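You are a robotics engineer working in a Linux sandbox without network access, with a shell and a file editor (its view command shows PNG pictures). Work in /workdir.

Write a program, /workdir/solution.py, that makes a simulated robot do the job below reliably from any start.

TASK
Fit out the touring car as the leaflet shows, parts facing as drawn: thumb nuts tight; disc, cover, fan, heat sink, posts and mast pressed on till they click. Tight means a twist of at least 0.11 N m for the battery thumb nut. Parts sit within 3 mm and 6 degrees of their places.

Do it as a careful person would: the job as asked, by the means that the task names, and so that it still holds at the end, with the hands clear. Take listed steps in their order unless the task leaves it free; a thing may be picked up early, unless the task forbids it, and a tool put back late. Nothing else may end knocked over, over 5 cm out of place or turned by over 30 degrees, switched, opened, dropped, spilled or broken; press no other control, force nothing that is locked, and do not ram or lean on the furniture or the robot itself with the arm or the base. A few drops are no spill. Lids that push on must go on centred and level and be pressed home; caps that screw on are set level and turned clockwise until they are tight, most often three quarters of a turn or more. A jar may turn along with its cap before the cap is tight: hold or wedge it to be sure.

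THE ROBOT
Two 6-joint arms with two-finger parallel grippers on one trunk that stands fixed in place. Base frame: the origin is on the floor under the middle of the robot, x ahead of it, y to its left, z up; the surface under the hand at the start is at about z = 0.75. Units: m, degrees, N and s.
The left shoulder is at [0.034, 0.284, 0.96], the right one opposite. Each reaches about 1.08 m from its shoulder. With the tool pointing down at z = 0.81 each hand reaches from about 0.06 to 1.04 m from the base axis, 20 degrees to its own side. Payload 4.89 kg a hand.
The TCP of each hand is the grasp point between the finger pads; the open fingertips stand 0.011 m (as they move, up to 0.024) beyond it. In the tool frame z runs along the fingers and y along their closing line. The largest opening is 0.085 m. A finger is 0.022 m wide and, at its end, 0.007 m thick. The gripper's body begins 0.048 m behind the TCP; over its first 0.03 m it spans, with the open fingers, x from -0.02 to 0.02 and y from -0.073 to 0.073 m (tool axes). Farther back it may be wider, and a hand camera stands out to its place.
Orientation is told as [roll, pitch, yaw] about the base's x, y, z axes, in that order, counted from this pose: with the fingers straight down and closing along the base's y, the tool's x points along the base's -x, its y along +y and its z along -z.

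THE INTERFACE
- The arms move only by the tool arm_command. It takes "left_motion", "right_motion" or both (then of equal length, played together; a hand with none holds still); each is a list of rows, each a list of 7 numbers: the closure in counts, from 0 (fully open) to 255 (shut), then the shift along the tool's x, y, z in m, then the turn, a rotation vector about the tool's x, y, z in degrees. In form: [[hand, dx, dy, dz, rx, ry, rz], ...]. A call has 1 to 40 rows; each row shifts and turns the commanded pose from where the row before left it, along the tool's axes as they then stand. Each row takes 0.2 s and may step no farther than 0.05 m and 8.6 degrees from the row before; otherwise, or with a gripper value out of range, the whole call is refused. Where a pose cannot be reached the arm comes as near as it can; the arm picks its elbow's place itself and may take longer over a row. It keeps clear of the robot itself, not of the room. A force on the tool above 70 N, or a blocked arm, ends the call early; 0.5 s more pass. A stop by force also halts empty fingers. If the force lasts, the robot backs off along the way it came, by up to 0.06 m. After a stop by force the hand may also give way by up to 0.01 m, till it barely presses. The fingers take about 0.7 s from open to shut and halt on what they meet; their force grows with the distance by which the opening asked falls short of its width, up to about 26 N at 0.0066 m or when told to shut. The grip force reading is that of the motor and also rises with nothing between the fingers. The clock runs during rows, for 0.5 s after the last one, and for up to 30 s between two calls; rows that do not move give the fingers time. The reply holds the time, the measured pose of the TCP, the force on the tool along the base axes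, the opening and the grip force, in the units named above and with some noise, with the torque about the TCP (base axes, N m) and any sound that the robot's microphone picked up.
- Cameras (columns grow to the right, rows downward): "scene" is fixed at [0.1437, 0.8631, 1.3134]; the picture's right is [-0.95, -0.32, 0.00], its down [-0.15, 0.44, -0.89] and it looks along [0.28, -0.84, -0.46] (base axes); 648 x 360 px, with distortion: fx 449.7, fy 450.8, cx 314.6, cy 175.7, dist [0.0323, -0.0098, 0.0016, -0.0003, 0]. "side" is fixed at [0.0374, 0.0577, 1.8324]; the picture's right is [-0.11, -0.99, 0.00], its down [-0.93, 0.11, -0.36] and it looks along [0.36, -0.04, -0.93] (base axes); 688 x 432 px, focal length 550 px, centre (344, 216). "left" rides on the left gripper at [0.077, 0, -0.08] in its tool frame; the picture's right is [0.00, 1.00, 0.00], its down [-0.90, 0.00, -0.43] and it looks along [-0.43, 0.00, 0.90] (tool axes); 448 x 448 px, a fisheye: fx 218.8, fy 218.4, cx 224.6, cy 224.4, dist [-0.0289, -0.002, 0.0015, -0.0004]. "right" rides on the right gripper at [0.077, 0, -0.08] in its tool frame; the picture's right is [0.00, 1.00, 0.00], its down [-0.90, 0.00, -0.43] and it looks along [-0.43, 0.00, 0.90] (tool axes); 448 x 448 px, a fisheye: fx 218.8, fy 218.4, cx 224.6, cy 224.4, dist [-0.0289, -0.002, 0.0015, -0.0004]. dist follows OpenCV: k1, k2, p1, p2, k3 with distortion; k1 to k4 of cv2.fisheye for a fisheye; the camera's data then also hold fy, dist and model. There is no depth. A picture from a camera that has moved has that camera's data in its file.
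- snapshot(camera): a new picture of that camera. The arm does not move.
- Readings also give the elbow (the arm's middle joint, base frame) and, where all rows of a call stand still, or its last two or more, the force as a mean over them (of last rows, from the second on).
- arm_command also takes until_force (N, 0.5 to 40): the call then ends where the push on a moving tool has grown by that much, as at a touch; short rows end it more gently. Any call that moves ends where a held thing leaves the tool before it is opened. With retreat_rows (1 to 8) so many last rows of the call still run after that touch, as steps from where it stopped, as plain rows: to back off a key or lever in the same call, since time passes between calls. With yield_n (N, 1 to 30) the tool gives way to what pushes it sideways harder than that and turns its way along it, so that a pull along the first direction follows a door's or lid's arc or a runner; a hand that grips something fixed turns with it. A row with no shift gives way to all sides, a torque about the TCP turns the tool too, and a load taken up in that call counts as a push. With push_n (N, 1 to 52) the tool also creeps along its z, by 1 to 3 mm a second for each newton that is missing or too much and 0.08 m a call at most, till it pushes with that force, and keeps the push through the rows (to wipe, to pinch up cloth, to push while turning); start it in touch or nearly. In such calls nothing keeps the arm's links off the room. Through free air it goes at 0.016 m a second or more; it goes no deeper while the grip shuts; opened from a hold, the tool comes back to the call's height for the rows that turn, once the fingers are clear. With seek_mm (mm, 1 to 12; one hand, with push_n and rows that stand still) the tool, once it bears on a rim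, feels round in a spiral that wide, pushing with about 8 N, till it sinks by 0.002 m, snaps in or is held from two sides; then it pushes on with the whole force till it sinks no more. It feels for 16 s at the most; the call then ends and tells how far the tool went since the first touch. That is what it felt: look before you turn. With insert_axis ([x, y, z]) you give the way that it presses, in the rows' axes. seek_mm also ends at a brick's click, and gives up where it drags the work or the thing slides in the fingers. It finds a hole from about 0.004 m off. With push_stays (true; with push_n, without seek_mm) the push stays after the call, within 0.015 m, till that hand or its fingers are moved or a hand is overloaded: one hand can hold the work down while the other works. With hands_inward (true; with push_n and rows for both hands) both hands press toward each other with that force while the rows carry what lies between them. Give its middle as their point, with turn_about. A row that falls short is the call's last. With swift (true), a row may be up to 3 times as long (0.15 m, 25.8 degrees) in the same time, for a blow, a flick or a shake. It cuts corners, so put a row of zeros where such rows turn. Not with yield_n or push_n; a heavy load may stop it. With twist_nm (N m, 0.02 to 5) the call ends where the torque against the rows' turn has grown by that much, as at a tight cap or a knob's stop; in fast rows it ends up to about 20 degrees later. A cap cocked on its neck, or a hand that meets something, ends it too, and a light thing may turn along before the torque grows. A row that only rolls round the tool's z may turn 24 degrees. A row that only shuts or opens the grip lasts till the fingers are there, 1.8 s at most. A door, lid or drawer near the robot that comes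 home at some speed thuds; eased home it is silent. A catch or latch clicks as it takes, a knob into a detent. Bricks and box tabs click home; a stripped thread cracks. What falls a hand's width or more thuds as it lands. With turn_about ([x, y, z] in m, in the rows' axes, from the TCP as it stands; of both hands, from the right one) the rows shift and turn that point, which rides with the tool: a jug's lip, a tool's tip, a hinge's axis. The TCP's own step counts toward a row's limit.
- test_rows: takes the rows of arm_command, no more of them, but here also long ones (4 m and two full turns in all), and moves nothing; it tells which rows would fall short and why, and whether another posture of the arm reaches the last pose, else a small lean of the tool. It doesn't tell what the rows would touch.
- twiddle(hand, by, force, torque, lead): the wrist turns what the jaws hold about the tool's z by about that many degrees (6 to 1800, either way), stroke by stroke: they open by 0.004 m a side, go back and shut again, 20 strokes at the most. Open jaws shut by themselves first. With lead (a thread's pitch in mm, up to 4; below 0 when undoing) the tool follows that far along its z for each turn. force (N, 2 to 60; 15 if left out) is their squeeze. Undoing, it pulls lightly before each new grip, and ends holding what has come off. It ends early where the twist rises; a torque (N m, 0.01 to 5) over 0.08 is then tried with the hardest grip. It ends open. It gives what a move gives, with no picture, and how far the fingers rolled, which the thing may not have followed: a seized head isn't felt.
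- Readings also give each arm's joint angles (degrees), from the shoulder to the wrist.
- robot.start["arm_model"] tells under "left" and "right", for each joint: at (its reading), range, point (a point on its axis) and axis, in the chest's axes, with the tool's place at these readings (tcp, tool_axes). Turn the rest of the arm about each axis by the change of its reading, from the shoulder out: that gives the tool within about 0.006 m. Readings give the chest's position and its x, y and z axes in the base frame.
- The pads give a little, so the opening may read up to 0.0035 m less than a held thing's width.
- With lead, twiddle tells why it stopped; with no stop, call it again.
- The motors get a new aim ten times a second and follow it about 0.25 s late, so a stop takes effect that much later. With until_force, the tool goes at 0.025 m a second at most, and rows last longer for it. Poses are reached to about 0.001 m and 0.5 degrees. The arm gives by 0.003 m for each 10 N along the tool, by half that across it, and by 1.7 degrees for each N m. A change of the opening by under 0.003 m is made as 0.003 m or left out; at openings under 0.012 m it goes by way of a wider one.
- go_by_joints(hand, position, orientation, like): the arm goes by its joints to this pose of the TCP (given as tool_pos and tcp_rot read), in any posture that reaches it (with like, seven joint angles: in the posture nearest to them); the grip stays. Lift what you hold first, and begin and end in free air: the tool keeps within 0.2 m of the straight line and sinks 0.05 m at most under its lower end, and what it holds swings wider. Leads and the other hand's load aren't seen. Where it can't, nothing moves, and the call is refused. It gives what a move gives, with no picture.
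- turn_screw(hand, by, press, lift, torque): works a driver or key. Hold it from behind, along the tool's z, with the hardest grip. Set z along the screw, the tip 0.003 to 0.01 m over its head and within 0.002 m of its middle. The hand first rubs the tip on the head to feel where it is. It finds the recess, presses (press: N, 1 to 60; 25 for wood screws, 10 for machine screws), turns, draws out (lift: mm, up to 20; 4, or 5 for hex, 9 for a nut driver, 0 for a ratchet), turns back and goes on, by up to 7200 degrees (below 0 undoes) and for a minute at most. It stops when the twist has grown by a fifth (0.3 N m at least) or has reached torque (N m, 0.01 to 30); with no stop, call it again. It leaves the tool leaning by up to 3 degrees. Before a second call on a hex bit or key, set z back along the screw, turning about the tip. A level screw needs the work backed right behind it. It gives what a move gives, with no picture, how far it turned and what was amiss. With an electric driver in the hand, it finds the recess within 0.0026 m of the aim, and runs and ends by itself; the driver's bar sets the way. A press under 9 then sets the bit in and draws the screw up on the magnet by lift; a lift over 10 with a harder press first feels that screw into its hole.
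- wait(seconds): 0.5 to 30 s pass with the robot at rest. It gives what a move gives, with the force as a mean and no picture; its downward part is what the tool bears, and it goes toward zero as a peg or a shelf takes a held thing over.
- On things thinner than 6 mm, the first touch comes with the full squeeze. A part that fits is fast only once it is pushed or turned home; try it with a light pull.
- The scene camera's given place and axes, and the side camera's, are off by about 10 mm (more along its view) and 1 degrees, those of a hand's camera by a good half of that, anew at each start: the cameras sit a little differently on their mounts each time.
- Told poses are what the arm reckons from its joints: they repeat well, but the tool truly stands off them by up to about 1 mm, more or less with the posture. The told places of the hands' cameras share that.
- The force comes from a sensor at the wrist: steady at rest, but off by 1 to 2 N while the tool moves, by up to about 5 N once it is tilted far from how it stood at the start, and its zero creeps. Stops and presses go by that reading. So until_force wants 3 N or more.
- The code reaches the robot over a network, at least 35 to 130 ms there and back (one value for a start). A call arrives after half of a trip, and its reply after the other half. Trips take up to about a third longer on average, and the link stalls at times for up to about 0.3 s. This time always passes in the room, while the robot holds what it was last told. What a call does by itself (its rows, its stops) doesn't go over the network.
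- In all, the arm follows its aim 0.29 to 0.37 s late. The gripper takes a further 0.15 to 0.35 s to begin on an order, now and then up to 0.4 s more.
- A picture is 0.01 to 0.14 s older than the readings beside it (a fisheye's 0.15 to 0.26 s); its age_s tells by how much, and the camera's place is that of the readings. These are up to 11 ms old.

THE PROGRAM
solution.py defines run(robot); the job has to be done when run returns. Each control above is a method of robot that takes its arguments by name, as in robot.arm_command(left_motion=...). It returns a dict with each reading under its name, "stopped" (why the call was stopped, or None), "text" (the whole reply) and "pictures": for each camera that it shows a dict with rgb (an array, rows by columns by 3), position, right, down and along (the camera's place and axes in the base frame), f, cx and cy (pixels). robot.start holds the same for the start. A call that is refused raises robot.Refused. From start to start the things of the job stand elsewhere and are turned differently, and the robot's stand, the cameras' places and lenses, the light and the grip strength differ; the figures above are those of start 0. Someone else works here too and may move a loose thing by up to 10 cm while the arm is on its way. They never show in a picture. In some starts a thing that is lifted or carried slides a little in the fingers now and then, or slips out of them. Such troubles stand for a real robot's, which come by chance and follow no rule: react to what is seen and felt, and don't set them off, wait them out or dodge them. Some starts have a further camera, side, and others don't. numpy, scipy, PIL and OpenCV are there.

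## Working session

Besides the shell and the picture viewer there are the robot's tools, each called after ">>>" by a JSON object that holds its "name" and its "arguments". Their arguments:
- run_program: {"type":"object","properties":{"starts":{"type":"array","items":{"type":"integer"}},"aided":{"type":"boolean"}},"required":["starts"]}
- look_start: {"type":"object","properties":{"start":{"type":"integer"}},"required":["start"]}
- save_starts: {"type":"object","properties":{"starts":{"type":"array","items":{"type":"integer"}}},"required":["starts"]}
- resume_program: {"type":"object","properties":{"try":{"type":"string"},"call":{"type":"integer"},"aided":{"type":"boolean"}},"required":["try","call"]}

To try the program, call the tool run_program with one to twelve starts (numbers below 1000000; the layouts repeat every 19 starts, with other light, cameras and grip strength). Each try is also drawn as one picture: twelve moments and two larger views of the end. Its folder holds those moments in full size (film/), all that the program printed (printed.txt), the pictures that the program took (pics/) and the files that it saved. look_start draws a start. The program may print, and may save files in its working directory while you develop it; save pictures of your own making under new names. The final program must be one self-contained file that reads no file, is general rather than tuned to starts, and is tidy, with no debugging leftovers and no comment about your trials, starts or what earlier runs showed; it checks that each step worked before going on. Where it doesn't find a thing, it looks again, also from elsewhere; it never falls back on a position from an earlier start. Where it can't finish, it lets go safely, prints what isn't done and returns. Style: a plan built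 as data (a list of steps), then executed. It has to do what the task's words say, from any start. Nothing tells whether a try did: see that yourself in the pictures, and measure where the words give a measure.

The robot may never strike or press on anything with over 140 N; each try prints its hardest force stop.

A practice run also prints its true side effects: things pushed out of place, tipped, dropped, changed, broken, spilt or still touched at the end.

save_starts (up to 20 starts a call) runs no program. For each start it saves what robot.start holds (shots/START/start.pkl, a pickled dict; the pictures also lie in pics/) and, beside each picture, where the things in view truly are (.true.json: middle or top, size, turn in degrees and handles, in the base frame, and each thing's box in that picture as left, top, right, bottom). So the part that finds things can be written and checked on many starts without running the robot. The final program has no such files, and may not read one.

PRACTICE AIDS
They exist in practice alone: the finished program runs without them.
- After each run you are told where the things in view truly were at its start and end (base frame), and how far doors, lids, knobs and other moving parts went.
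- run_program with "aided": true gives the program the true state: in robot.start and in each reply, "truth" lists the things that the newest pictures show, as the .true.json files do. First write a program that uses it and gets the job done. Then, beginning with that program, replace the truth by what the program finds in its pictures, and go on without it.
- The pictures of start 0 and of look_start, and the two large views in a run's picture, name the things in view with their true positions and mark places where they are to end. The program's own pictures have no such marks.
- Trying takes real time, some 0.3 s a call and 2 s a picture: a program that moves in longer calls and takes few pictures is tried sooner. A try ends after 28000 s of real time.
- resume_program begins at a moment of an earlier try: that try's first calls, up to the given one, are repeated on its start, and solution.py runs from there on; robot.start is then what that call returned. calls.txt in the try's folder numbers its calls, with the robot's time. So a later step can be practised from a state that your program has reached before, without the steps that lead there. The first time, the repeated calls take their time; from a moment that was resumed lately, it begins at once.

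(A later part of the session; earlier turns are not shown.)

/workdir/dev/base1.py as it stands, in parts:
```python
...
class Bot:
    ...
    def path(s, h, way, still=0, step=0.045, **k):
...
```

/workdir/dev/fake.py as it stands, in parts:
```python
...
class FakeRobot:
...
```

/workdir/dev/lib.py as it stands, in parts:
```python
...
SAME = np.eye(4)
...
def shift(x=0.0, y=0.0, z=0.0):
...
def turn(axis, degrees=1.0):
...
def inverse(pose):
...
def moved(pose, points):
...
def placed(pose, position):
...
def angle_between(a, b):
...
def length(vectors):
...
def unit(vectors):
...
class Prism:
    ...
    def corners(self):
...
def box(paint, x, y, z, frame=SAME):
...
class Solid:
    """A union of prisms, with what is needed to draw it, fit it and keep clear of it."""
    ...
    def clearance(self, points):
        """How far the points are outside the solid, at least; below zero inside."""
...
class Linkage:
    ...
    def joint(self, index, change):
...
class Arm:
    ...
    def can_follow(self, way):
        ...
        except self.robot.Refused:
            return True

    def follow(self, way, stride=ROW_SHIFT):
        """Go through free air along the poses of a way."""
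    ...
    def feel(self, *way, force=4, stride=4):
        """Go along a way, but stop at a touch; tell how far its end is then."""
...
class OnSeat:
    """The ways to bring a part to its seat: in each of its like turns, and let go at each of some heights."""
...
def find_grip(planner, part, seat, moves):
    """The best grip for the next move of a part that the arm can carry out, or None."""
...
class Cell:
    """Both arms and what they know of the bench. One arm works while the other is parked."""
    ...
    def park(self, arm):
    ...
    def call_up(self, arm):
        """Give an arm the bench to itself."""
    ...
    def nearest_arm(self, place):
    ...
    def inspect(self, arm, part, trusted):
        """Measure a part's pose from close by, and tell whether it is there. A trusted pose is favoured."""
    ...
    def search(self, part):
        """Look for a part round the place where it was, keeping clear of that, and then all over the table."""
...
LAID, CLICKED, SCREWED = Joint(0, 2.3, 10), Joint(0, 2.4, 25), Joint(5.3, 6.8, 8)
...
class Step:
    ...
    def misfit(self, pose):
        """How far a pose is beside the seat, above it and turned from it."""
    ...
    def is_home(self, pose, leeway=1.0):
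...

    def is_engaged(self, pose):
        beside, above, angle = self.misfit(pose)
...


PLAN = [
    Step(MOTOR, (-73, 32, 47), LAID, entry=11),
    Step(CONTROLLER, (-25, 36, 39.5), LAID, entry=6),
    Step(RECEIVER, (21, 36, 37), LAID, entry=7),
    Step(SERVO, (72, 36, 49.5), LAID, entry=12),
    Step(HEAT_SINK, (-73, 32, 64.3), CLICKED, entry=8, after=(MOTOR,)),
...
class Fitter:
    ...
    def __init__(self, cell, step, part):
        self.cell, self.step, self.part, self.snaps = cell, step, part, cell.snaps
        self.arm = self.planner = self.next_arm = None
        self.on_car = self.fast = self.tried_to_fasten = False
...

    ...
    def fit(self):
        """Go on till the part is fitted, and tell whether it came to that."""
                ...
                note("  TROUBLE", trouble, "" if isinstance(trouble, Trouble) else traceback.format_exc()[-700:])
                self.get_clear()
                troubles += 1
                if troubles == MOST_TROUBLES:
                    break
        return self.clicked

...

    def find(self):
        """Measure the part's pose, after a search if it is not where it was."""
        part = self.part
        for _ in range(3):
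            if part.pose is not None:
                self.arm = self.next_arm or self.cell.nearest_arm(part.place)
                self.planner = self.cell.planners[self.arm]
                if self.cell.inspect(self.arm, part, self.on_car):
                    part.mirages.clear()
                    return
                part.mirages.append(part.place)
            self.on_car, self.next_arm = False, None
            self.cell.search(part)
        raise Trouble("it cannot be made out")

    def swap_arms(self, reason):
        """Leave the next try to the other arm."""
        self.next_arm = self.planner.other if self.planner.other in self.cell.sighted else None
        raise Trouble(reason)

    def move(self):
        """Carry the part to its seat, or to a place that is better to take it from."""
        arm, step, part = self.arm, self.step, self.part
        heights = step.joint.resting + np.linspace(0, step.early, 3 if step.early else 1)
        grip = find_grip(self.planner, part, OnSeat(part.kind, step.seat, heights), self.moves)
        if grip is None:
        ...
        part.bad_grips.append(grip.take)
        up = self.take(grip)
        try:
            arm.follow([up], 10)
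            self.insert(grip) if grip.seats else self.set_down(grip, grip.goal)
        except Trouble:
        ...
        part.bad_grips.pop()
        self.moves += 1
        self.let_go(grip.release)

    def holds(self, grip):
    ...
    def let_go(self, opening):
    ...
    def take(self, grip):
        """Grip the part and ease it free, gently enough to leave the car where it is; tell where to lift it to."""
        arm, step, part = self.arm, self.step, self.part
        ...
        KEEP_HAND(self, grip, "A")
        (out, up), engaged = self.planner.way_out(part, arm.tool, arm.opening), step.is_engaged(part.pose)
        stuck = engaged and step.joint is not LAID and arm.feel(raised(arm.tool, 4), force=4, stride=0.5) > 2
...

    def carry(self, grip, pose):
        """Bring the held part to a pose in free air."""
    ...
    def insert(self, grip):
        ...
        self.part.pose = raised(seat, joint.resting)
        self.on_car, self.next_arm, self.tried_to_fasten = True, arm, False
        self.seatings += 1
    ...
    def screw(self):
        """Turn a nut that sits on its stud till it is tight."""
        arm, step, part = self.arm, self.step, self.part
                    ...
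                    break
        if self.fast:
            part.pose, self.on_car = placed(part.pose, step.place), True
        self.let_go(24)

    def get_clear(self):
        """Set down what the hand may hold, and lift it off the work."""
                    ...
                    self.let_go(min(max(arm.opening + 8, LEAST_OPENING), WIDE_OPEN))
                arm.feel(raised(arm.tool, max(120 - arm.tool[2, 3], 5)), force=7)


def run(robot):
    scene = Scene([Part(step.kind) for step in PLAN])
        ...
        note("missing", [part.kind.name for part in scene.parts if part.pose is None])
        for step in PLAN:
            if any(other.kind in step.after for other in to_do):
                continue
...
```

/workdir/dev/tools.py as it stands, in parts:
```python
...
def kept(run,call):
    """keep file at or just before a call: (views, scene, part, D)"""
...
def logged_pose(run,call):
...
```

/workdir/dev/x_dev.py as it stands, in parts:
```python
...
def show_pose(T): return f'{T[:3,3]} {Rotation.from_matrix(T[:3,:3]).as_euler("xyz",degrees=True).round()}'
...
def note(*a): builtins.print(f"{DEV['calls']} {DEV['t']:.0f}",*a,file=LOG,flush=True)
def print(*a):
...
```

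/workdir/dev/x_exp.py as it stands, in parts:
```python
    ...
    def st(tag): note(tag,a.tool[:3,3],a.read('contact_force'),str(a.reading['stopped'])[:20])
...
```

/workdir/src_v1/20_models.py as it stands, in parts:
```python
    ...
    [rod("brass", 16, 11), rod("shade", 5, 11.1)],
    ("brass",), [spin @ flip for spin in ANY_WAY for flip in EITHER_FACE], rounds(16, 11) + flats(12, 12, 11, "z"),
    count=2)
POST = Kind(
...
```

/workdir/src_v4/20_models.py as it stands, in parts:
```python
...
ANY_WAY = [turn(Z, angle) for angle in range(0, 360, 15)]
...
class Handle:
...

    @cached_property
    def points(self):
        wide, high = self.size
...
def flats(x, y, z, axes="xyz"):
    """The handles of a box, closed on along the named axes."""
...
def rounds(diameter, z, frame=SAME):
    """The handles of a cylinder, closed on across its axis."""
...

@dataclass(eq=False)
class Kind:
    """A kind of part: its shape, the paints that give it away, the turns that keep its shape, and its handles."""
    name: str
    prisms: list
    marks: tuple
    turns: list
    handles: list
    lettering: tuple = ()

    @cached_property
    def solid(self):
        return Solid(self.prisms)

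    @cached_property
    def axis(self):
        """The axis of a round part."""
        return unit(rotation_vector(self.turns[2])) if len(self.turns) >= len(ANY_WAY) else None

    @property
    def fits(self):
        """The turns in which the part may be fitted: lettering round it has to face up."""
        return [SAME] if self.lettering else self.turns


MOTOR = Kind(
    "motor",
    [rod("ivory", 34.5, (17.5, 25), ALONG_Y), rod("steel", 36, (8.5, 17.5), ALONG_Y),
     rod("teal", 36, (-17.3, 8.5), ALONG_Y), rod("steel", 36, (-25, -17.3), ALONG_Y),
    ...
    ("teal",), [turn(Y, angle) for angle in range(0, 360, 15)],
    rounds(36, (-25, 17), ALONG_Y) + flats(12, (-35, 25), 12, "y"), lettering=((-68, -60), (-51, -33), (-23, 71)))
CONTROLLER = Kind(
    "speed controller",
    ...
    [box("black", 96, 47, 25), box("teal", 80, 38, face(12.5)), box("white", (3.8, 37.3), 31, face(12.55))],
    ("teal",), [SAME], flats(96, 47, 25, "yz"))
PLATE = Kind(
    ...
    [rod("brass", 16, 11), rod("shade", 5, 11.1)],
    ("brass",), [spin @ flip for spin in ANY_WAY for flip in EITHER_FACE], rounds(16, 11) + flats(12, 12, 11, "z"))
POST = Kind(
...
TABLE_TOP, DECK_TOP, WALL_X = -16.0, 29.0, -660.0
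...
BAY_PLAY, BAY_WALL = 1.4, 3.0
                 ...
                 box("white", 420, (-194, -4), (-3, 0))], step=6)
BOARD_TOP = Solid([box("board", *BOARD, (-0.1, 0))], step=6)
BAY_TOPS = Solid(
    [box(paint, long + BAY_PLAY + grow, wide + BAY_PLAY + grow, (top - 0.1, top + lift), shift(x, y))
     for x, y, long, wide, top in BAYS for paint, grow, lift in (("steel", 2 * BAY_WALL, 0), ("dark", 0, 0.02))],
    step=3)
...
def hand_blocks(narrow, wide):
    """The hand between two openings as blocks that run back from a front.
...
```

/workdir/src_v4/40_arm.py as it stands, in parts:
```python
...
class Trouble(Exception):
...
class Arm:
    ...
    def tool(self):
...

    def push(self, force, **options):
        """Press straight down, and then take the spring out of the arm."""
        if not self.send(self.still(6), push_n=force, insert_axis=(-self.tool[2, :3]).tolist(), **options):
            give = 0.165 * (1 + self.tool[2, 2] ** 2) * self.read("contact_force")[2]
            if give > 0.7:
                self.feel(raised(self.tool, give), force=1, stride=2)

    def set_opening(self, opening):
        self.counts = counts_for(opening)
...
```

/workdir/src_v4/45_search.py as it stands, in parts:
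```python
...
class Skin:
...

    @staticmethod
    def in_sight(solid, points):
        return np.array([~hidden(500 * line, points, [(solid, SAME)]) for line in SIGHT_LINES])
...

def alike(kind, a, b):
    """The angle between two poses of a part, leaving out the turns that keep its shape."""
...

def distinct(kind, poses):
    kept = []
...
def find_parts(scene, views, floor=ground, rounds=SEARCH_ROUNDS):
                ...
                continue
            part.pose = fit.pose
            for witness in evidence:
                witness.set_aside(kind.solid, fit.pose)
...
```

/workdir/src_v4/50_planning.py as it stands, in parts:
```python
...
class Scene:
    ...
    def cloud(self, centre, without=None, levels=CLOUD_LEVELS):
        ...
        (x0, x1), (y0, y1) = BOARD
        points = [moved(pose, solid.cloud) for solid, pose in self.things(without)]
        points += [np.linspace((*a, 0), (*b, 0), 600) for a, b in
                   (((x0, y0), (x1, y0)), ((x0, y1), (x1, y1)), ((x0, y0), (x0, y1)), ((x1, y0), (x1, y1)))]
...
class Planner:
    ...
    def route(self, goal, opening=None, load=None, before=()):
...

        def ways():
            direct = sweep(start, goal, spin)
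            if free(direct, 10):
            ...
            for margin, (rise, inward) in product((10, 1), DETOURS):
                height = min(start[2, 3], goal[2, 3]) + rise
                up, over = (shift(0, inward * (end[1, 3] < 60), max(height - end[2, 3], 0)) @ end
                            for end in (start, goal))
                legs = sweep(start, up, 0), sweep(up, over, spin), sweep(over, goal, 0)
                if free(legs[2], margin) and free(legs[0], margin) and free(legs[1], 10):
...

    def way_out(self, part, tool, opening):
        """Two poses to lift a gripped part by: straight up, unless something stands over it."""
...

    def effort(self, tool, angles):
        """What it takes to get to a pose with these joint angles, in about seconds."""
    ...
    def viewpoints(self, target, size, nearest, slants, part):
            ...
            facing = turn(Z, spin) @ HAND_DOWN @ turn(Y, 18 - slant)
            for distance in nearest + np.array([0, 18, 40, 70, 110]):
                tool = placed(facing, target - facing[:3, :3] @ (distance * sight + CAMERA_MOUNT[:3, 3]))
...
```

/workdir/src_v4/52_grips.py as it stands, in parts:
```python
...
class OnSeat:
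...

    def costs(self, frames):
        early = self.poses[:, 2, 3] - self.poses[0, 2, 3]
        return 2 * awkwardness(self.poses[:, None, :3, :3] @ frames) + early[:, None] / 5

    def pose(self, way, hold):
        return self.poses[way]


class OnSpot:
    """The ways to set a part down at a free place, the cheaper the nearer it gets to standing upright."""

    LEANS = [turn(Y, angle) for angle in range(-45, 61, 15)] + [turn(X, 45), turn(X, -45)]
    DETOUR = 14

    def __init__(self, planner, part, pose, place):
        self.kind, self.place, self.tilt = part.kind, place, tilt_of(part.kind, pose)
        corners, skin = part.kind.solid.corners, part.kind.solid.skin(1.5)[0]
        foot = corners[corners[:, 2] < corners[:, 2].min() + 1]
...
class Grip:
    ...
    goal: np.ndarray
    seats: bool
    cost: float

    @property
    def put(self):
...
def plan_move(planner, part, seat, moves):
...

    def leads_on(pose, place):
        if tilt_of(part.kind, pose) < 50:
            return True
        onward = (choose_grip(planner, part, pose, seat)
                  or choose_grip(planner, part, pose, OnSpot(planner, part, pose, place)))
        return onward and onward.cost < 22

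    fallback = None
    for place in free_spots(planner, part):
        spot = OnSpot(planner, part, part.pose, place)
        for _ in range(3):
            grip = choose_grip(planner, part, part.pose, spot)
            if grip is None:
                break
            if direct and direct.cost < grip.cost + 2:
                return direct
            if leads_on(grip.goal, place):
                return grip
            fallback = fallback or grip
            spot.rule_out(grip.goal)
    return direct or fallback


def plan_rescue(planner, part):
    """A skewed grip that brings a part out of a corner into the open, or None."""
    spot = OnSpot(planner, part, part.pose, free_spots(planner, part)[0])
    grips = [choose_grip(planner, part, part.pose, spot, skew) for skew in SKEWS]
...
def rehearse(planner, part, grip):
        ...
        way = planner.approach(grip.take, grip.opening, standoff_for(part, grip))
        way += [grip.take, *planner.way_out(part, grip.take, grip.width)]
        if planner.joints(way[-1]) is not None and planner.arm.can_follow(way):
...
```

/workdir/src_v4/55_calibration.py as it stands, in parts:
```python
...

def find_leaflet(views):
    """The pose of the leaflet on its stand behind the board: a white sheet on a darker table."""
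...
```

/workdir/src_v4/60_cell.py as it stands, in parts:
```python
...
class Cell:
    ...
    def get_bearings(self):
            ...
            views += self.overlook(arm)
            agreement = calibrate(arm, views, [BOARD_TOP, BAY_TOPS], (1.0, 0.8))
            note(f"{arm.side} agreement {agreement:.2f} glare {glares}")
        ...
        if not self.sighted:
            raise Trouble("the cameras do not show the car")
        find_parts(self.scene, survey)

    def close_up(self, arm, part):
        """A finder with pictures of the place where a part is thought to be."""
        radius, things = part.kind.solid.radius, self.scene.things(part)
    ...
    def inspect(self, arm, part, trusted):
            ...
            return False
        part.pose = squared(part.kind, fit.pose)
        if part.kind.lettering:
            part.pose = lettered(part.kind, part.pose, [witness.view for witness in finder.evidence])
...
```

```bash
cd /workdir && PYTHONPATH=tmp python3 - <<'E'
from ed import *
m='src/20_models.py'
cut(m,'@dataclass(eq=False)\nclass Kind:','    @cached_property\n    def solid','''@dataclass(eq=False)
class Kind:
    """A kind of part: its shape, the paints that give it away, the turns that keep its shape, and its handles.

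    Where it may not be fitted in all of these turns, fits lists those in which it may. Its weight is in newtons.
    """
    name: str
    prisms: list
    marks: tuple
    turns: list
    handles: list
    fits: list = None
    lettering: tuple = ()
    weight: float = 0.5

    def __post_init__(self):
        self.fits = self.fits or self.turns

''')
cut(m,'''
    @property
    def fits(self):''','''

MOTOR = Kind(''','')
sub(m,'''flats(12, (-35, 25), 12, "y"), lettering=((-68, -60), (-51, -33), (-23, 71)))''','''flats(12, (-35, 25), 12, "y"),
    fits=[SAME], lettering=((-68, -60), (-51, -33), (-23, 71)), weight=2)''')
sub(m,'''flats(96, 47, 25, "yz"))''','''flats(96, 47, 25, "yz"), weight=2.5)''')
sub(m,'''rounds(16, 11) + flats(12, 12, 11, "z"))''','''rounds(16, 11) + flats(12, 12, 11, "z"),
    fits=ANY_WAY)''')
sub(m,'''BOARD_TOP = Solid(''','''WALL = Solid([box("white", (WALL_X - 1, WALL_X), (-600, 400), (TABLE_TOP, 400))], step=10)
BOARD_TOP = Solid(''')

a='src/40_arm.py'
cut(a,'    def push(self','    def set_opening','''    def push(self, force, **options):
        """Press straight down, and then ease off."""
        down = (-self.tool[2, :3]).tolist()
        self.send(self.still(6), push_n=force, insert_axis=down, **options)
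        if self.read("contact_force")[2] > 5:
            self.send(self.still(4), push_n=2, insert_axis=down)

''')
sub(a,'''    @property
    def angles(self):''','''    @property
    def shoulder(self):
        return moved(self.base, self.linkage.points[0])

    @property
    def angles(self):''')

s='src/45_search.py'
cut(s,'def alike(','def distinct','''def nearest_like(kind, pose, other):
    """The pose of a part that looks the same as this one and is turned the least from another."""
    return min((pose @ like for like in kind.turns), key=lambda turned: angle_between(turned, other))


def alike(kind, a, b):
    """The angle between two poses of a part, leaving out the turns that keep its shape."""
    return angle_between(nearest_like(kind, a, b), b)


''')
sub(s,'''            part.pose = fit.pose
''','''            part.pose = nearest_like(kind, fit.pose, SAME)
''')

p='src/50_planning.py'
sub(p,'''for solid, pose in self.things(without)]
        points += [np''','''for solid, pose in self.things(without)] + [WALL.cloud]
        points += [np''')
sub(p,'''        def ways():
            direct''','''        def above(end, height, inward):
            back = (self.arm.shoulder - end[:3, 3]) * (1, 1, 0)
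            return shift(*inward * (length(back) > 560) * unit(back) + max(height - end[2, 3], 0) * Z) @ end

        def ways():
            direct''')
sub(p,'''                height = min(start[2, 3], goal[2, 3]) + rise
                up, over = (shift(0, inward * (end[1, 3] < 60), max(height - end[2, 3], 0)) @ end
                            for end in (start, goal))
''','''                up, over = (above(end, min(start[2, 3], goal[2, 3]) + rise, inward) for end in (start, goal))
''')
cut(p,'    def way_out','    def effort','''    def way_out(self, part, grip):
        """Two poses to lift a gripped part by: straight up, unless it would brush something that way."""
        solid, pose, blocks = part.kind.solid, grip.take @ inverse(grip.hold), hand_blocks(grip.width, grip.width)
        cloud = self.scene.cloud(pose[:3, 3], part)
        near = cloud[(cloud[:, 2] > moved(pose, solid.corners)[:, 2].min() + 1)
                     & (length((cloud - pose[:3, 3])[:, :2]) < solid.radius + 75)]
        before, room = solid.clearance(moved(inverse(pose), near)) - 0.5, headroom(grip.take, cloud, blocks, 0.3)

        def rub(offset):
            """How much nearer than a safe gap things come to the part, and tenfold how far they reach into it."""
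            close = length(near - offset - pose[:3, 3]) < solid.radius + 5
            after = solid.clearance(moved(inverse(pose), near[close] - offset))
            hand = min(min(room, 0) - 0.5 - headroom(shift(*offset) @ grip.take, cloud, blocks, 0.3), 5)
            return ((np.minimum(before[close], 5) - after).max(initial=0)
                    + 10 * (np.minimum(before[close], -0.5) - after).max(initial=max(hand, 0)))

        def cost(end):
            lift = max(rub(end + rise * Z) for rise in range(3, 70, 6))
            slide = max(map(rub, np.linspace(end / 6, end, 6))) * (0.4 + 0.6 * unit(end)[2])
            return max(lift, slide) + length(end) / 40

        end = 0 * Z
        if cost(end) > 0.5:
            slopes = (20, 1.5), (20, 0.5), (20, 0.01), (45, 0.5), (45, 0.01), (70, 0.01)
            end = min([end] + [reach * unit(spin[:3, 0] + rise * Z)
                               for (reach, rise), spin in product(slopes, ANY_WAY[::2])], key=cost)
        rise = next((rise for rise in range(45, 90, 10) if gap(solid, shift(*end + rise * Z) @ pose, cloud) > 8), 90)
        return shift(*end) @ grip.take, shift(*end + rise * Z) @ grip.take

''')
sub(p,'[0, 18, 40, 70, 110]','[0, 18, 40, 70, 110, 170]')

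g='src/52_grips.py'
sub(g,'''    """The ways to set a part down at a free place, the cheaper the nearer it gets to standing upright."""''','''    """The ways to set a part down at a free place, the cheaper the nearer it gets to standing as on the car."""''')
sub(g,'''        self.kind, self.place, self.tilt = part.kind, place, tilt_of(part.kind, pose)
''','''        self.kind, self.place, self.tilt, self.ruled_out = part.kind, place, tilt_of(part.kind, pose), []
''')
cut(g,'    @staticmethod\n    def heading','    def pose(self, way, hold):\n        pose = placed(self.tools','''    def costs(self, frames):
        """A part that is left on its side should point to where the hand can lean for the next grip."""
        kind = self.kind
        rotations = self.tools[:, None, :3, :3].astype(np.float32) @ np.float32(frames).transpose(0, 2, 1)
        tilts, skews = tilt_of(kind, rotations), askew(kind, rotations)
        headings = np.round(np.degrees(np.arctan2(rotations[..., 1, 2], rotations[..., 0, 2])) / 15).astype(int)
        facing = (rotations[..., 0, :] @ np.array([like[:3, 0] for like in kind.fits]).T).max(-1)
        ahead = 3 + tilts / 12 + self.DETOUR * (tilts > self.tilt - 25) + (tilts > 50) * self.cramped[headings]
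        costs = np.select([tilts < self.tipping, (skews < 12) | (np.abs(tilts - self.tilt) < 10)],
                          [0.7 * (1 - facing), ahead], np.inf)
        axes = [2] if kind.axis is not None and not kind.lettering else [0, 2]
        for pose in self.ruled_out:
            costs += 10 * ((rotations * pose[:3, :3]).sum(-2)[..., axes].min(-1) > 0.92)
        return costs + skews / 12 + (awkwardness(self.tools) + self.drops / 4)[:, None]

''')
sub(g,'''    seats: bool
    cost: float
''','''    seats: bool
    cost: float
    leads_on: bool = False
''')
cut(g,'    def leads_on(pose, place):','def plan_rescue','''    def leads_on(pose, place):
        if tilt_of(part.kind, pose) < 50:
            upright = placed(turn(Z, signed_angle(X, pose[:3, 0], Z)), place)
            return bool(choose_grip(planner, part, raised(upright, -part.kind.solid.corners[:, 2].min()), seat))
        onward = (choose_grip(planner, part, pose, seat)
                  or choose_grip(planner, part, pose, OnSpot(planner, part, pose, place)))
        return bool(onward) and onward.cost < 22

    fallback = None
    for place in free_spots(planner, part):
        spot = OnSpot(planner, part, part.pose, place)
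        for _ in range(3):
            grip = choose_grip(planner, part, part.pose, spot)
            if grip is None:
                break
            if direct and direct.cost < grip.cost + 2:
                return direct
            grip.leads_on = leads_on(grip.goal, place)
            if grip.leads_on:
                return grip
            fallback = fallback or grip
            spot.ruled_out.append(grip.goal)
    return direct or fallback


''')
sub(g,'*planner.way_out(part, grip.take, grip.width)]','*planner.way_out(part, grip)]')

c='src/55_calibration.py'
sub(c,'''def find_leaflet(views):''','''def calibrate_finely(arm, views):
    """Calibrate from several offsets, since edges that are a bay's wall apart look alike, and keep the best."""
    best = 0, arm.base, arm.mount
    for offset in (0 * X, X, -X, Y, -Y, X, -X):
        arm.base, arm.mount = shift(*BAY_WALL * offset) @ best[1], best[2]
        agreement = calibrate(arm, views, [BOARD_TOP, BAY_TOPS], (1.5, 1.0, 0.8))
        if agreement > best[0]:
            best = agreement, arm.base, arm.mount
    agreement, arm.base, arm.mount = best
    return agreement


def find_leaflet(views):''')

c='src/60_cell.py'
sub(c,'''agreement = calibrate(arm, views, [BOARD_TOP, BAY_TOPS], (1.0, 0.8))''','''agreement = calibrate_finely(arm, views)''')
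sub(c,'''            raise Trouble("the cameras do not show the car")
''','''            raise Trouble("the cameras do not show the car")
        for arm in self.arms:
            if arm not in self.sighted:
                arm.base = self.sighted[0].base
''')
sub(c,'''        part.pose = squared(part.kind, fit.pose)
''','''        part.pose = squared(part.kind, nearest_like(part.kind, fit.pose, part.pose))
''')
E
grep -n "def fits" -A3 src/20_models.py; sed -n '/^class Kind/,/^MOTOR/p' src/20_models.py
```

```text
78:    def fits(self):
79-        """The turns in which the part may be fitted: lettering round it has to face up."""
80-        return [SAME] if self.lettering else self.turns
81-
class Kind:
    """A kind of part: its shape, the paints that give it away, the turns that keep its shape, and its handles."""
    name: str
    prisms: list
    marks: tuple
    turns: list
    handles: list
    lettering: tuple = ()

    @cached_property
    def solid(self):
        return Solid(self.prisms)

    @cached_property
    def axis(self):
        """The axis of a round part."""
        return unit(rotation_vector(self.turns[2])) if len(self.turns) >= len(ANY_WAY) else None

    @property
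    def fits(self):
        """The turns in which the part may be fitted: lettering round it has to face up."""
        return [SAME] if self.lettering else self.turns


MOTOR = Kind(Traceback (most recent call last):
  File "<stdin>", line 3, in <module>
  File "/workdir/tmp/ed.py", line 4, in cut
    s=open('/workdir/src/'+f).read(); i=s.index(a); j=s.index(b,i) if b else len(s); open('/workdir/src/'+f,'w').write(s[:i]+new+s[j:])
      ~~~~^^^^^^^^^^^^^^^^^^^
FileNotFoundError: [Errno 2] No such file or directory: '/workdir/src/src/20_models.py'
```

```bash
cd /workdir && cat tmp/ed.py; d=$(ls -td /tmp/bash_jobs.*/* | sed -n 2p); ls $d; grep -l "calibrate_finely" /tmp/bash_jobs.*/*/* 2>/dev/null | head
```

```text
def sub(f,a,b):
    s=open('/workdir/src/'+f).read(); assert s.count(a)==1,(f,a[:60],s.count(a)); open('/workdir/src/'+f,'w').write(s.replace(a,b))
def cut(f,a,b,new=''):
    s=open('/workdir/src/'+f).read(); i=s.index(a); j=s.index(b,i) if b else len(s); open('/workdir/src/'+f,'w').write(s[:i]+new+s[j:])
all2
build.py
dev
pics
py
runs
shots
solution.py
src
src_v1
src_v2
src_v3
src_v4
start0
tmp
```

```bash
cd /workdir && cat > tmp/ed.py <<'E'
import os
def _p(f): return '/workdir/src/'+os.path.basename(f)
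def sub(f,a,b):
    s=open(_p(f)).read()
    if s.count(a)!=1: print('FAILED sub',f,repr(a[:70]),s.count(a)); return
    open(_p(f),'w').write(s.replace(a,b))
def cut(f,a,b,new=''):
    s=open(_p(f)).read()
    try: i=s.index(a); j=s.index(b,i) if b else len(s)
    except ValueError: print('FAILED cut',f,repr(a[:70])); return
    open(_p(f),'w').write(s[:i]+new+s[j:])
E
PYTHONPATH=tmp python3 - <<'E'
from ed import *
m='20_models.py'
cut(m,'@dataclass(eq=False)\nclass Kind:','    @cached_property\n    def solid','''@dataclass(eq=False)
class Kind:
    """A kind of part: its shape, the paints that give it away, the turns that keep its shape, and its handles.

    Where it may not be fitted in all of these turns, fits lists those in which it may. Its weight is in newtons.
    """
    name: str
    prisms: list
    marks: tuple
    turns: list
    handles: list
    fits: list = None
    lettering: tuple = ()
    weight: float = 0.5

    def __post_init__(self):
        self.fits = self.fits or self.turns

''')
cut(m,'\n    @property\n    def fits(self):','\n\nMOTOR = Kind(','')
sub(m,'''flats(12, (-35, 25), 12, "y"), lettering=((-68, -60), (-51, -33), (-23, 71)))''','''flats(12, (-35, 25), 12, "y"),
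    fits=[SAME], lettering=((-68, -60), (-51, -33), (-23, 71)), weight=2)''')
sub(m,'''flats(96, 47, 25, "yz"))''','''flats(96, 47, 25, "yz"), weight=2.5)''')
sub(m,'''rounds(16, 11) + flats(12, 12, 11, "z"))''','''rounds(16, 11) + flats(12, 12, 11, "z"),
    fits=ANY_WAY)''')
sub(m,'''BOARD_TOP = Solid(''','''WALL = Solid([box("white", (WALL_X - 1, WALL_X), (-600, 400), (TABLE_TOP, 400))], step=10)
BOARD_TOP = Solid(''')

a='40_arm.py'
cut(a,'    def push(self','    def set_opening','''    def push(self, force, **options):
        """Press straight down, and then ease off."""
        down = (-self.tool[2, :3]).tolist()
        self.send(self.still(6), push_n=force, insert_axis=down, **options)
        if self.read("contact_force")[2] > 5:
            self.send(self.still(4), push_n=2, insert_axis=down)

''')
sub(a,'''    @property
    def angles(self):''','''    @property
    def shoulder(self):
        return moved(self.base, self.linkage.points[0])

    @property
    def angles(self):''')

s='45_search.py'
cut(s,'def alike(','def distinct','''def nearest_like(kind, pose, other):
    """The pose of a part that looks the same as this one and is turned the least from another."""
    return min((pose @ like for like in kind.turns), key=lambda turned: angle_between(turned, other))


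def alike(kind, a, b):
    """The angle between two poses of a part, leaving out the turns that keep its shape."""
    return angle_between(nearest_like(kind, a, b), b)


''')
sub(s,'''            part.pose = fit.pose
''','''            part.pose = nearest_like(kind, fit.pose, SAME)
''')

p='50_planning.py'
sub(p,'''for solid, pose in self.things(without)]
        points += [np''','''for solid, pose in self.things(without)] + [WALL.cloud]
        points += [np''')
sub(p,'''        def ways():
            direct''','''        def above(end, height, inward):
            back = (self.arm.shoulder - end[:3, 3]) * (1, 1, 0)
            return shift(*inward * (length(back) > 560) * unit(back) + max(height - end[2, 3], 0) * Z) @ end

        def ways():
            direct''')
sub(p,'''                height = min(start[2, 3], goal[2, 3]) + rise
                up, over = (shift(0, inward * (end[1, 3] < 60), max(height - end[2, 3], 0)) @ end
                            for end in (start, goal))
''','''                up, over = (above(end, min(start[2, 3], goal[2, 3]) + rise, inward) for end in (start, goal))
''')
cut(p,'    def way_out','    def effort','''    def way_out(self, part, grip):
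        """Two poses to lift a gripped part by: straight up, unless it would brush something that way."""
        solid, pose, blocks = part.kind.solid, grip.take @ inverse(grip.hold), hand_blocks(grip.width, grip.width)
        cloud = self.scene.cloud(pose[:3, 3], part)
        near = cloud[cloud[:, 2] > moved(pose, solid.corners)[:, 2].min() + 1]
        near = near[length((near - pose[:3, 3])[:, :2]) < solid.radius + 75]
        before, room = solid.clearance(moved(inverse(pose), near)) - 0.5, headroom(grip.take, cloud, blocks, 0.3)

        def rub(offset):
            """How much nearer than a safe gap things come to the part, and tenfold how far they reach into it."""
            close = length(near - offset - pose[:3, 3]) < solid.radius + 5
            after = solid.clearance(moved(inverse(pose), near[close] - offset))
            hand = min(min(room, 0) - 0.5 - headroom(shift(*offset) @ grip.take, cloud, blocks, 0.3), 5)
            return ((np.minimum(before[close], 5) - after).max(initial=0)
                    + 10 * (np.minimum(before[close], -0.5) - after).max(initial=max(hand, 0)))

        def cost(end):
            lift = max(rub(end + rise * Z) for rise in range(3, 70, 6))
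            slide = max(map(rub, np.linspace(end / 6, end, 6))) * (0.4 + 0.6 * unit(end)[2])
            return max(lift, slide) + length(end) / 40

        end = 0 * Z
        if cost(end) > 0.5:
            slopes = (20, 1.5), (20, 0.5), (20, 0.01), (45, 0.5), (45, 0.01), (70, 0.01)
            end = min([end] + [reach * unit(spin[:3, 0] + rise * Z)
                               for (reach, rise), spin in product(slopes, ANY_WAY[::2])], key=cost)
        rise = next((rise for rise in range(45, 90, 10) if gap(solid, shift(*end + rise * Z) @ pose, cloud) > 8), 90)
        return shift(*end) @ grip.take, shift(*end + rise * Z) @ grip.take

''')
sub(p,'[0, 18, 40, 70, 110]','[0, 18, 40, 70, 110, 170]')

g='52_grips.py'
sub(g,'''the cheaper the nearer it gets to standing upright."""''','''the cheaper the nearer it gets to standing as on the car."""''')
sub(g,'''        self.kind, self.place, self.tilt = part.kind, place, tilt_of(part.kind, pose)
''','''        self.kind, self.place, self.tilt, self.ruled_out = part.kind, place, tilt_of(part.kind, pose), []
''')
cut(g,'    @staticmethod\n    def heading','    def pose(self, way, hold):\n        pose = placed(self.tools','''    def costs(self, frames):
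        """A part that is left on its side should point to where the hand can lean for the next grip."""
        kind = self.kind
        rotations = self.tools[:, None, :3, :3].astype(np.float32) @ np.float32(frames).transpose(0, 2, 1)
        tilts, skews = tilt_of(kind, rotations), askew(kind, rotations)
        headings = np.round(np.degrees(np.arctan2(rotations[..., 1, 2], rotations[..., 0, 2])) / 15).astype(int)
        facing = (rotations[..., 0, :] @ np.array([like[:3, 0] for like in kind.fits]).T).max(-1)
        ahead = 3 + tilts / 12 + self.DETOUR * (tilts > self.tilt - 25) + (tilts > 50) * self.cramped[headings]
        costs = np.select([tilts < self.tipping, (skews < 12) | (np.abs(tilts - self.tilt) < 10)],
                          [0.7 * (1 - facing), ahead], np.inf)
        axes = [2] if kind.axis is not None and not kind.lettering else [0, 2]
        for pose in self.ruled_out:
            costs += 10 * ((rotations * pose[:3, :3]).sum(-2)[..., axes].min(-1) > 0.92)
        return costs + skews / 12 + (awkwardness(self.tools) + self.drops / 4)[:, None]

''')
sub(g,'''    seats: bool
    cost: float
''','''    seats: bool
    cost: float
    leads_on: bool = False
''')
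cut(g,'    def leads_on(pose, place):','def plan_rescue','''    def leads_on(pose, place):
        if tilt_of(part.kind, pose) < 50:
            upright = placed(turn(Z, signed_angle(X, pose[:3, 0], Z)), place)
            return bool(choose_grip(planner, part, raised(upright, -part.kind.solid.corners[:, 2].min()), seat))
        onward = (choose_grip(planner, part, pose, seat)
                  or choose_grip(planner, part, pose, OnSpot(planner, part, pose, place)))
        return bool(onward) and onward.cost < 22

    fallback = None
    for place in free_spots(planner, part):
        spot = OnSpot(planner, part, part.pose, place)
        for _ in range(3):
            grip = choose_grip(planner, part, part.pose, spot)
            if grip is None:
                break
            if direct and direct.cost < grip.cost + 2:
                return direct
            grip.leads_on = leads_on(grip.goal, place)
            if grip.leads_on:
                return grip
            fallback = fallback or grip
            spot.ruled_out.append(grip.goal)
    return direct or fallback


''')
sub(g,'*planner.way_out(part, grip.take, grip.width)]','*planner.way_out(part, grip)]')

c='55_calibration.py'
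sub(c,'''def find_leaflet(views):''','''def calibrate_finely(arm, views):
    """Calibrate from several offsets, since edges that are a bay's wall apart look alike, and keep the best."""
    best = 0, arm.base, arm.mount
    for offset in (0 * X, X, -X, Y, -Y, X, -X):
        arm.base, arm.mount = shift(*BAY_WALL * offset) @ best[1], best[2]
        agreement = calibrate(arm, views, [BOARD_TOP, BAY_TOPS], (1.5, 1.0, 0.8))
        if agreement > best[0]:
            best = agreement, arm.base, arm.mount
    agreement, arm.base, arm.mount = best
    return agreement


def find_leaflet(views):''')

c='60_cell.py'
sub(c,'''agreement = calibrate(arm, views, [BOARD_TOP, BAY_TOPS], (1.0, 0.8))''','''agreement = calibrate_finely(arm, views)''')
sub(c,'''            raise Trouble("the cameras do not show the car")
''','''            raise Trouble("the cameras do not show the car")
        for arm in self.arms:
            if arm not in self.sighted:
                arm.base = self.sighted[0].base
''')
sub(c,'''        part.pose = squared(part.kind, fit.pose)
''','''        part.pose = squared(part.kind, nearest_like(part.kind, fit.pose, part.pose))
''')

k='70_skills.py'
cut(k,'    def is_engaged(self, pose):','\n\nPLAN = [','''    def is_over(self, pose):
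        beside, above, _ = self.misfit(pose)
        return beside < 4 and -3 < above < self.joint.highest + self.early + 1

    def is_engaged(self, pose):
        return self.is_over(pose) and self.misfit(pose)[2] < 12
''')
sub(k,'''                self.get_clear()
                troubles += 1
''','''                troubles += 1
                self.get_clear(park=troubles > 1)
''')
cut(k,'    def find(self):','    def move(self):','''    def find(self):
        """Measure the part's pose, after a search if it is not where it was, and call up an arm for it."""
        cell, part = self.cell, self.part
        for _ in range(3):
            if part.pose is not None:
                self.arm = self.next_arm if self.next_arm in cell.sighted else cell.nearest_arm(part.place)
                if cell.inspect(self.arm, part, self.on_car):
                    part.mirages.clear()
                    self.arm = self.next_arm or self.arm
                    return
                part.mirages.append(part.place)
            self.on_car, self.next_arm = False, None
            cell.search(part)
        raise Trouble("it cannot be made out")

    @property
    def planner(self):
        return self.cell.planners[self.arm]

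    def swap_arms(self, reason):
        """Leave the next try to the other arm."""
        self.next_arm = self.planner.other
        raise Trouble(reason)

''')
sub(k,"self.arm = self.planner = self.next_arm = None","self.arm = self.next_arm = None")
sub(k,'''            return True
        if step.is_engaged(part.pose) and not self.tried''','''            return True
        self.cell.call_up(self.arm)
        if step.is_engaged(part.pose) and not self.tried''')
sub(k,'''        up = self.take(grip)
        try:
            arm.follow([up], 10)
''','''        self.take(grip)
        try:
''')
sub(k,'''        self.moves += 1
        self.let_go(grip.release)''','''        self.moves += 1
        self.next_arm = arm if grip.seats or grip.leads_on else None
        self.let_go(grip.release)''')
sub(k,'''        """Grip the part and ease it free, gently enough to leave the car where it is; tell where to lift it to."""''','''        """Grip the part and lift it, gently enough to leave the car where it is."""''')
cut(k,'        (out, up), engaged =','    def carry','''        start, seated = arm.tool, step.is_over(part.pose)
        way = [raised(start, 45)] if seated else self.planner.way_out(part, grip)
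        note("  out", (way[0] - start)[:3, 3]) if len(way) > 1 and length((way[0] - start)[:3, 3]) > 5 else None
        stuck = seated and step.joint is not LAID and arm.feel(raised(start, 4), force=4, stride=0.5) > 2
        if stuck or arm.feel(*way, force=4 + part.kind.weight) > 8 and self.holds(grip):
            if stuck:
                part.pose, self.tried_to_fasten = nearest_like(part.kind, part.pose, SAME), False
                self.fast |= step.joint is CLICKED and step.is_home(part.pose)
            else:
                arm.feel(raised(arm.tool, (start - arm.tool)[2, 3]), force=3)
            self.on_car = seated
            self.let_go(grip.opening)
            raise Trouble("it did not come free")
        self.fast = False

''')
sub(k,"self.on_car, self.next_arm, self.tried_to_fasten = True, arm, False","self.on_car, self.tried_to_fasten = True, False")
sub(k,'''        """Turn a nut that sits on its stud till it is tight."""''','''        """Turn a nut that sits on its stud till it is tight. One that has slid all the way down is upside down."""''')
sub(k,'''        if self.fast:
            part.pose, self.on_car = placed(part.pose, step.place), True
        self.let_go(24)''','''            if self.fast:
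                part.pose, self.on_car = placed(part.pose, step.place), True
            elif step.misfit(part.pose)[1] < step.joint.resting / 2:
                part.pose = part.pose @ turn(X, 180)
        self.let_go(24)''')
sub(k,'''    def get_clear(self):''','''    def get_clear(self, park):''')
sub(k,'''                arm.feel(raised(arm.tool, max(120 - arm.tool[2, 3], 5)), force=7)
''','''                arm.feel(raised(arm.tool, max(120 - arm.tool[2, 3], 5)), force=7)
                if park:
                    self.cell.park(arm)
''')
sub(k,'''        for step in PLAN:
            if any(''','''        for step in PLAN * 2:
            if step not in to_do or any(''')
E
cat > tmp/t1.py <<'E'
from fake import *
import lib; lib.note=lambda *a:None
def cell_at(run,call):
    V,S,p,D=kept(run,call); c=Cell(FakeRobot(run),S)
    for a in c.arms: a.base,a.mount=D['arms'][a.side]
    for a in c.arms[::-1]: c.park(a)
    T=logged_pose(run,int(D['file'][-14:-10]))
    if T is not None: p.pose=T
    return c,p
def seat_of(st): return OnSeat(st.kind,st.seat,st.joint.resting+np.linspace(0,st.early,3 if st.early else 1))
if __name__=='__main__':
  for x in sys.argv[1:]:
    run,call=x.split(':'); c,p=cell_at(run,call); st=[s for s in PLAN if s.kind is p.kind][0]; pl=c.planners[c.nearest_arm(p.place)]
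    t=time.time(); g=find_grip(pl,p,seat_of(st),0); t1=time.time()
    if g is None: print(x,'NONE'); continue
    o,u=pl.way_out(p,g)
    print(x,p.kind.name,p.place.round(),'seats',g.seats,'c%.1f'%g.cost,g.leads_on,show_pose(g.goal),'out',(o-g.take)[:3,3].round(),(u-o)[2,3],'%.1f %.1f'%(t1-t,time.time()-t1))
E
./py tmp/t1.py 016_36:433 016_36:457 016_27:443 016_27:521 016_30:508 016_30:538
```

```text
016_36:433 cover [180. -73.   6.] seats False c5.9 False [260.  -66.    6.8] rot [-0.  0. -0.] out [ 10. -17.   0.] 45.0 14.3 0.5
016_36:457 cover [179. -71.   7.] seats False c5.3 False [260.  -66.    6.8] rot [-0.  0. -0.] out [ 10. -17.   0.] 45.0 15.2 0.5
016_27:443 foam bumper [130. 117.   9.] seats True c2.5 False [191.6   0.   43. ] rot [0. 0. 0.] out [ 0. 70.  1.] 45.00000000000001 1.3 0.8
016_27:521 foam bumper [118. 132.   9.] seats True c2.2 False [191.6   0.   48. ] rot [0. 0. 0.] out [-22.  39.   0.] 45.0 1.0 0.6
016_30:508 foam bumper [166. 162.   9.] seats False c0.3 True [260.   -26.     9.35] rot [  0.   0. -30.] out [0. 0. 0.] 75.0 1.2 0.0
016_30:538 foam bumper [260. -26.   8.] seats False c0.3 True [260.   -26.     9.35] rot [  0.   0. -30.] out [0. 0. 0.] 45.0 1.3 0.0
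```

```bash
cd /workdir && PYTHONPATH=tmp python3 - <<'E'
from ed import *
sub('50_planning.py','''        """Two poses to lift a gripped part by: straight up, unless it would brush something that way."""''','''        """The way to lift a gripped part by: straight up, unless it would brush something that way."""''')
sub('50_planning.py','''        return shift(*end) @ grip.take, shift(*end + rise * Z) @ grip.take''','''        return [shift(*end) @ grip.take] * 2 + [shift(*end + rise * Z) @ grip.take]''')
E
python3 dev/lg.py 016_23 foam | cut -c1-330 | head -5; ./py tmp/tr.py 016_23 550 640 "foam"|cut -c1-80; python3 dev/lg.py 016_23 strap | cut -c1-330 | head -4;  ./py tmp/tr.py 016_23 860 910 "strap"|cut -c1-80; python3 dev/lg.py 016_29 motor | cut -c1-330 | head -4; ./py tmp/tr.py 016_29 90 150 "car motor"|cut -c1-80; python3 dev/lg.py 016_23 1290 1376 | cut -c1-450
```

```text
#549 t826 foam bumper 
 559 seen 0.77 o1.8 [49.7 226.8 -6.4] [0 0 88] | misfit 267.6 -44.4 87.8 | grip left SPOT c9.6 45/45 w36+13/10 to [300 4 9.4] [0 0 90] | TF=[2 1 0] | TROUBLE the fingers met something on their way to it 
 581 seen 0.79 o2.4 [49.4 227.3 -6.2] [0 0 87] | misfit 268.1 -44.2 87.4 | grip left SEAT c7.6 0/0 w36+4/10 | > z=24.8 F=[0 1 1] w=0.0 the held thing left the tool | took 1.0 w0.0/36.0 | TROUBLE the fingers did not close on it 
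 605 seen 0.74 o1.6 [50.5 241.3 -6.6] [0 0 87] | misfit 279.5 -44.6 87.4 | grip left SEAT c5.2 15/15 w36+7/7 | took 0.7 w24.7/36.0 | TF=[1 0 1] | at [0.6 -0.1 31.4] | > push=10 seek=3 z=64.3 F=[0 0 1] w=36.1 SANK | at [1 0.6 -0.5] | near 0.60 901 free 0.60 901 
0559_close bumper [ 49.6 228.   -7.2] -2.0 0
0581_close bumper [ 49.6 228.   -7.2] -3.0 0
0605_close bumper [ 50.6 242.   -7.2] -3.0 0
0617_handA bumper [ 51.6 242.   -7.2] -3.0 0
0622_handB bumper [190.   -0.4  88.8] -91.0 0
0638_close bumper [191.1   1.7  37.8] -90.0 0

#862 t1340 strap 
 873 seen 0.76 o2.6 [-394.3 43.8 7] [1 0 90] | misfit 401.7 -53.3 89.8 | grip right SEAT c0.5 1/0 w7+10/10 | took 0.8 w0.0/7.0 | TROUBLE the fingers did not close on it 
 897 seen 0.83 o2.3 [-362.9 27.8 6.7] [1 0 92] | misfit 368.0 -53.6 88.4 | grip right SEAT c0.8 1/0 w7+10/10 | took 1.0 w8.0/7.0 | TF=[1 1 1] | at [0.1 -0.2 14.4] | > push=10 seek=3 z=83.5 F=[0 1 2] w=8.0 SANK | at [-2.2 -0.7 0.8] | near 0.71 1657 free 0.73 1678 
0862_close strap [-391.7   44.8    4.9] 0.0 0
0873_close strap [-394.5   43.7    6.5] 0.0 0
0897_close strap [-362.6   27.7    6.5] 2.0 0
0909_handA strap [-362.6   27.7    6.5] 2.0 0

#100 t124 motor 
 109 seen 0.61 o1.9 [-431.7 124.4 2.6] [-180 20 98] | misfit 370.4 -44.4 82.2 | grip right SEAT c1.7 1/0 w60+10/10 | took 0.5 w0.0/60.0 | TROUBLE the fingers did not close on it 
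 133 seen 0.00 o-1.9 [-418.8 63.3 20.7] [-51 35 -148] 
0100_survey motor [-437.3  124.5    1.9] -172.0 0
0109_close motor [-437.3  123.6    2.4] -172.0 0
0133_close motor [-450.4  199.6    2.5] 8.0 28
0145_search motor [-450.4  199.6    2.5] 8.0 28
| grip left SPOT c7.3 30/60 w13+4/7 to [310 34 25.6] [0 0 120] | took 0.8 w12.9/13.0 | down: left 0.4 
 1317 seen 0.53 o1.8 [309.2 33.6 23.8] [1 1 34] | misfit 463.4 -74.9 1.0 | grip left SEAT c0.7 1/0 w7+10/10 | took 0.7 w6.8/7.0 | down: left 0.5 | TROUBLE the pose is out of reach 
 1349 seen 0.48 o1.8 [308.6 33.3 23.3] [0 -1 27] | misfit 462.7 -75.4 1.2 | grip left SEAT c0.7 1/0 w7+10/10 | took 0.8 w6.8/7.0 | TF=[-1 0 0] | at [0.7 -0.1 6.7] | > push=25 seek=3 z=136.1 F=[-6 -1 8] w=6.8 | TF=[-1 0 1] | at [1 -1.2 0.4] | > push=28 z=135.0 F=[-4 3 28] w=6.8 snap | TF=[-2 1 2] 
#1376 t2489 RESULT all parts are fitted 
#1376 t2489 end cpu 194 ['407728', '281368']
```

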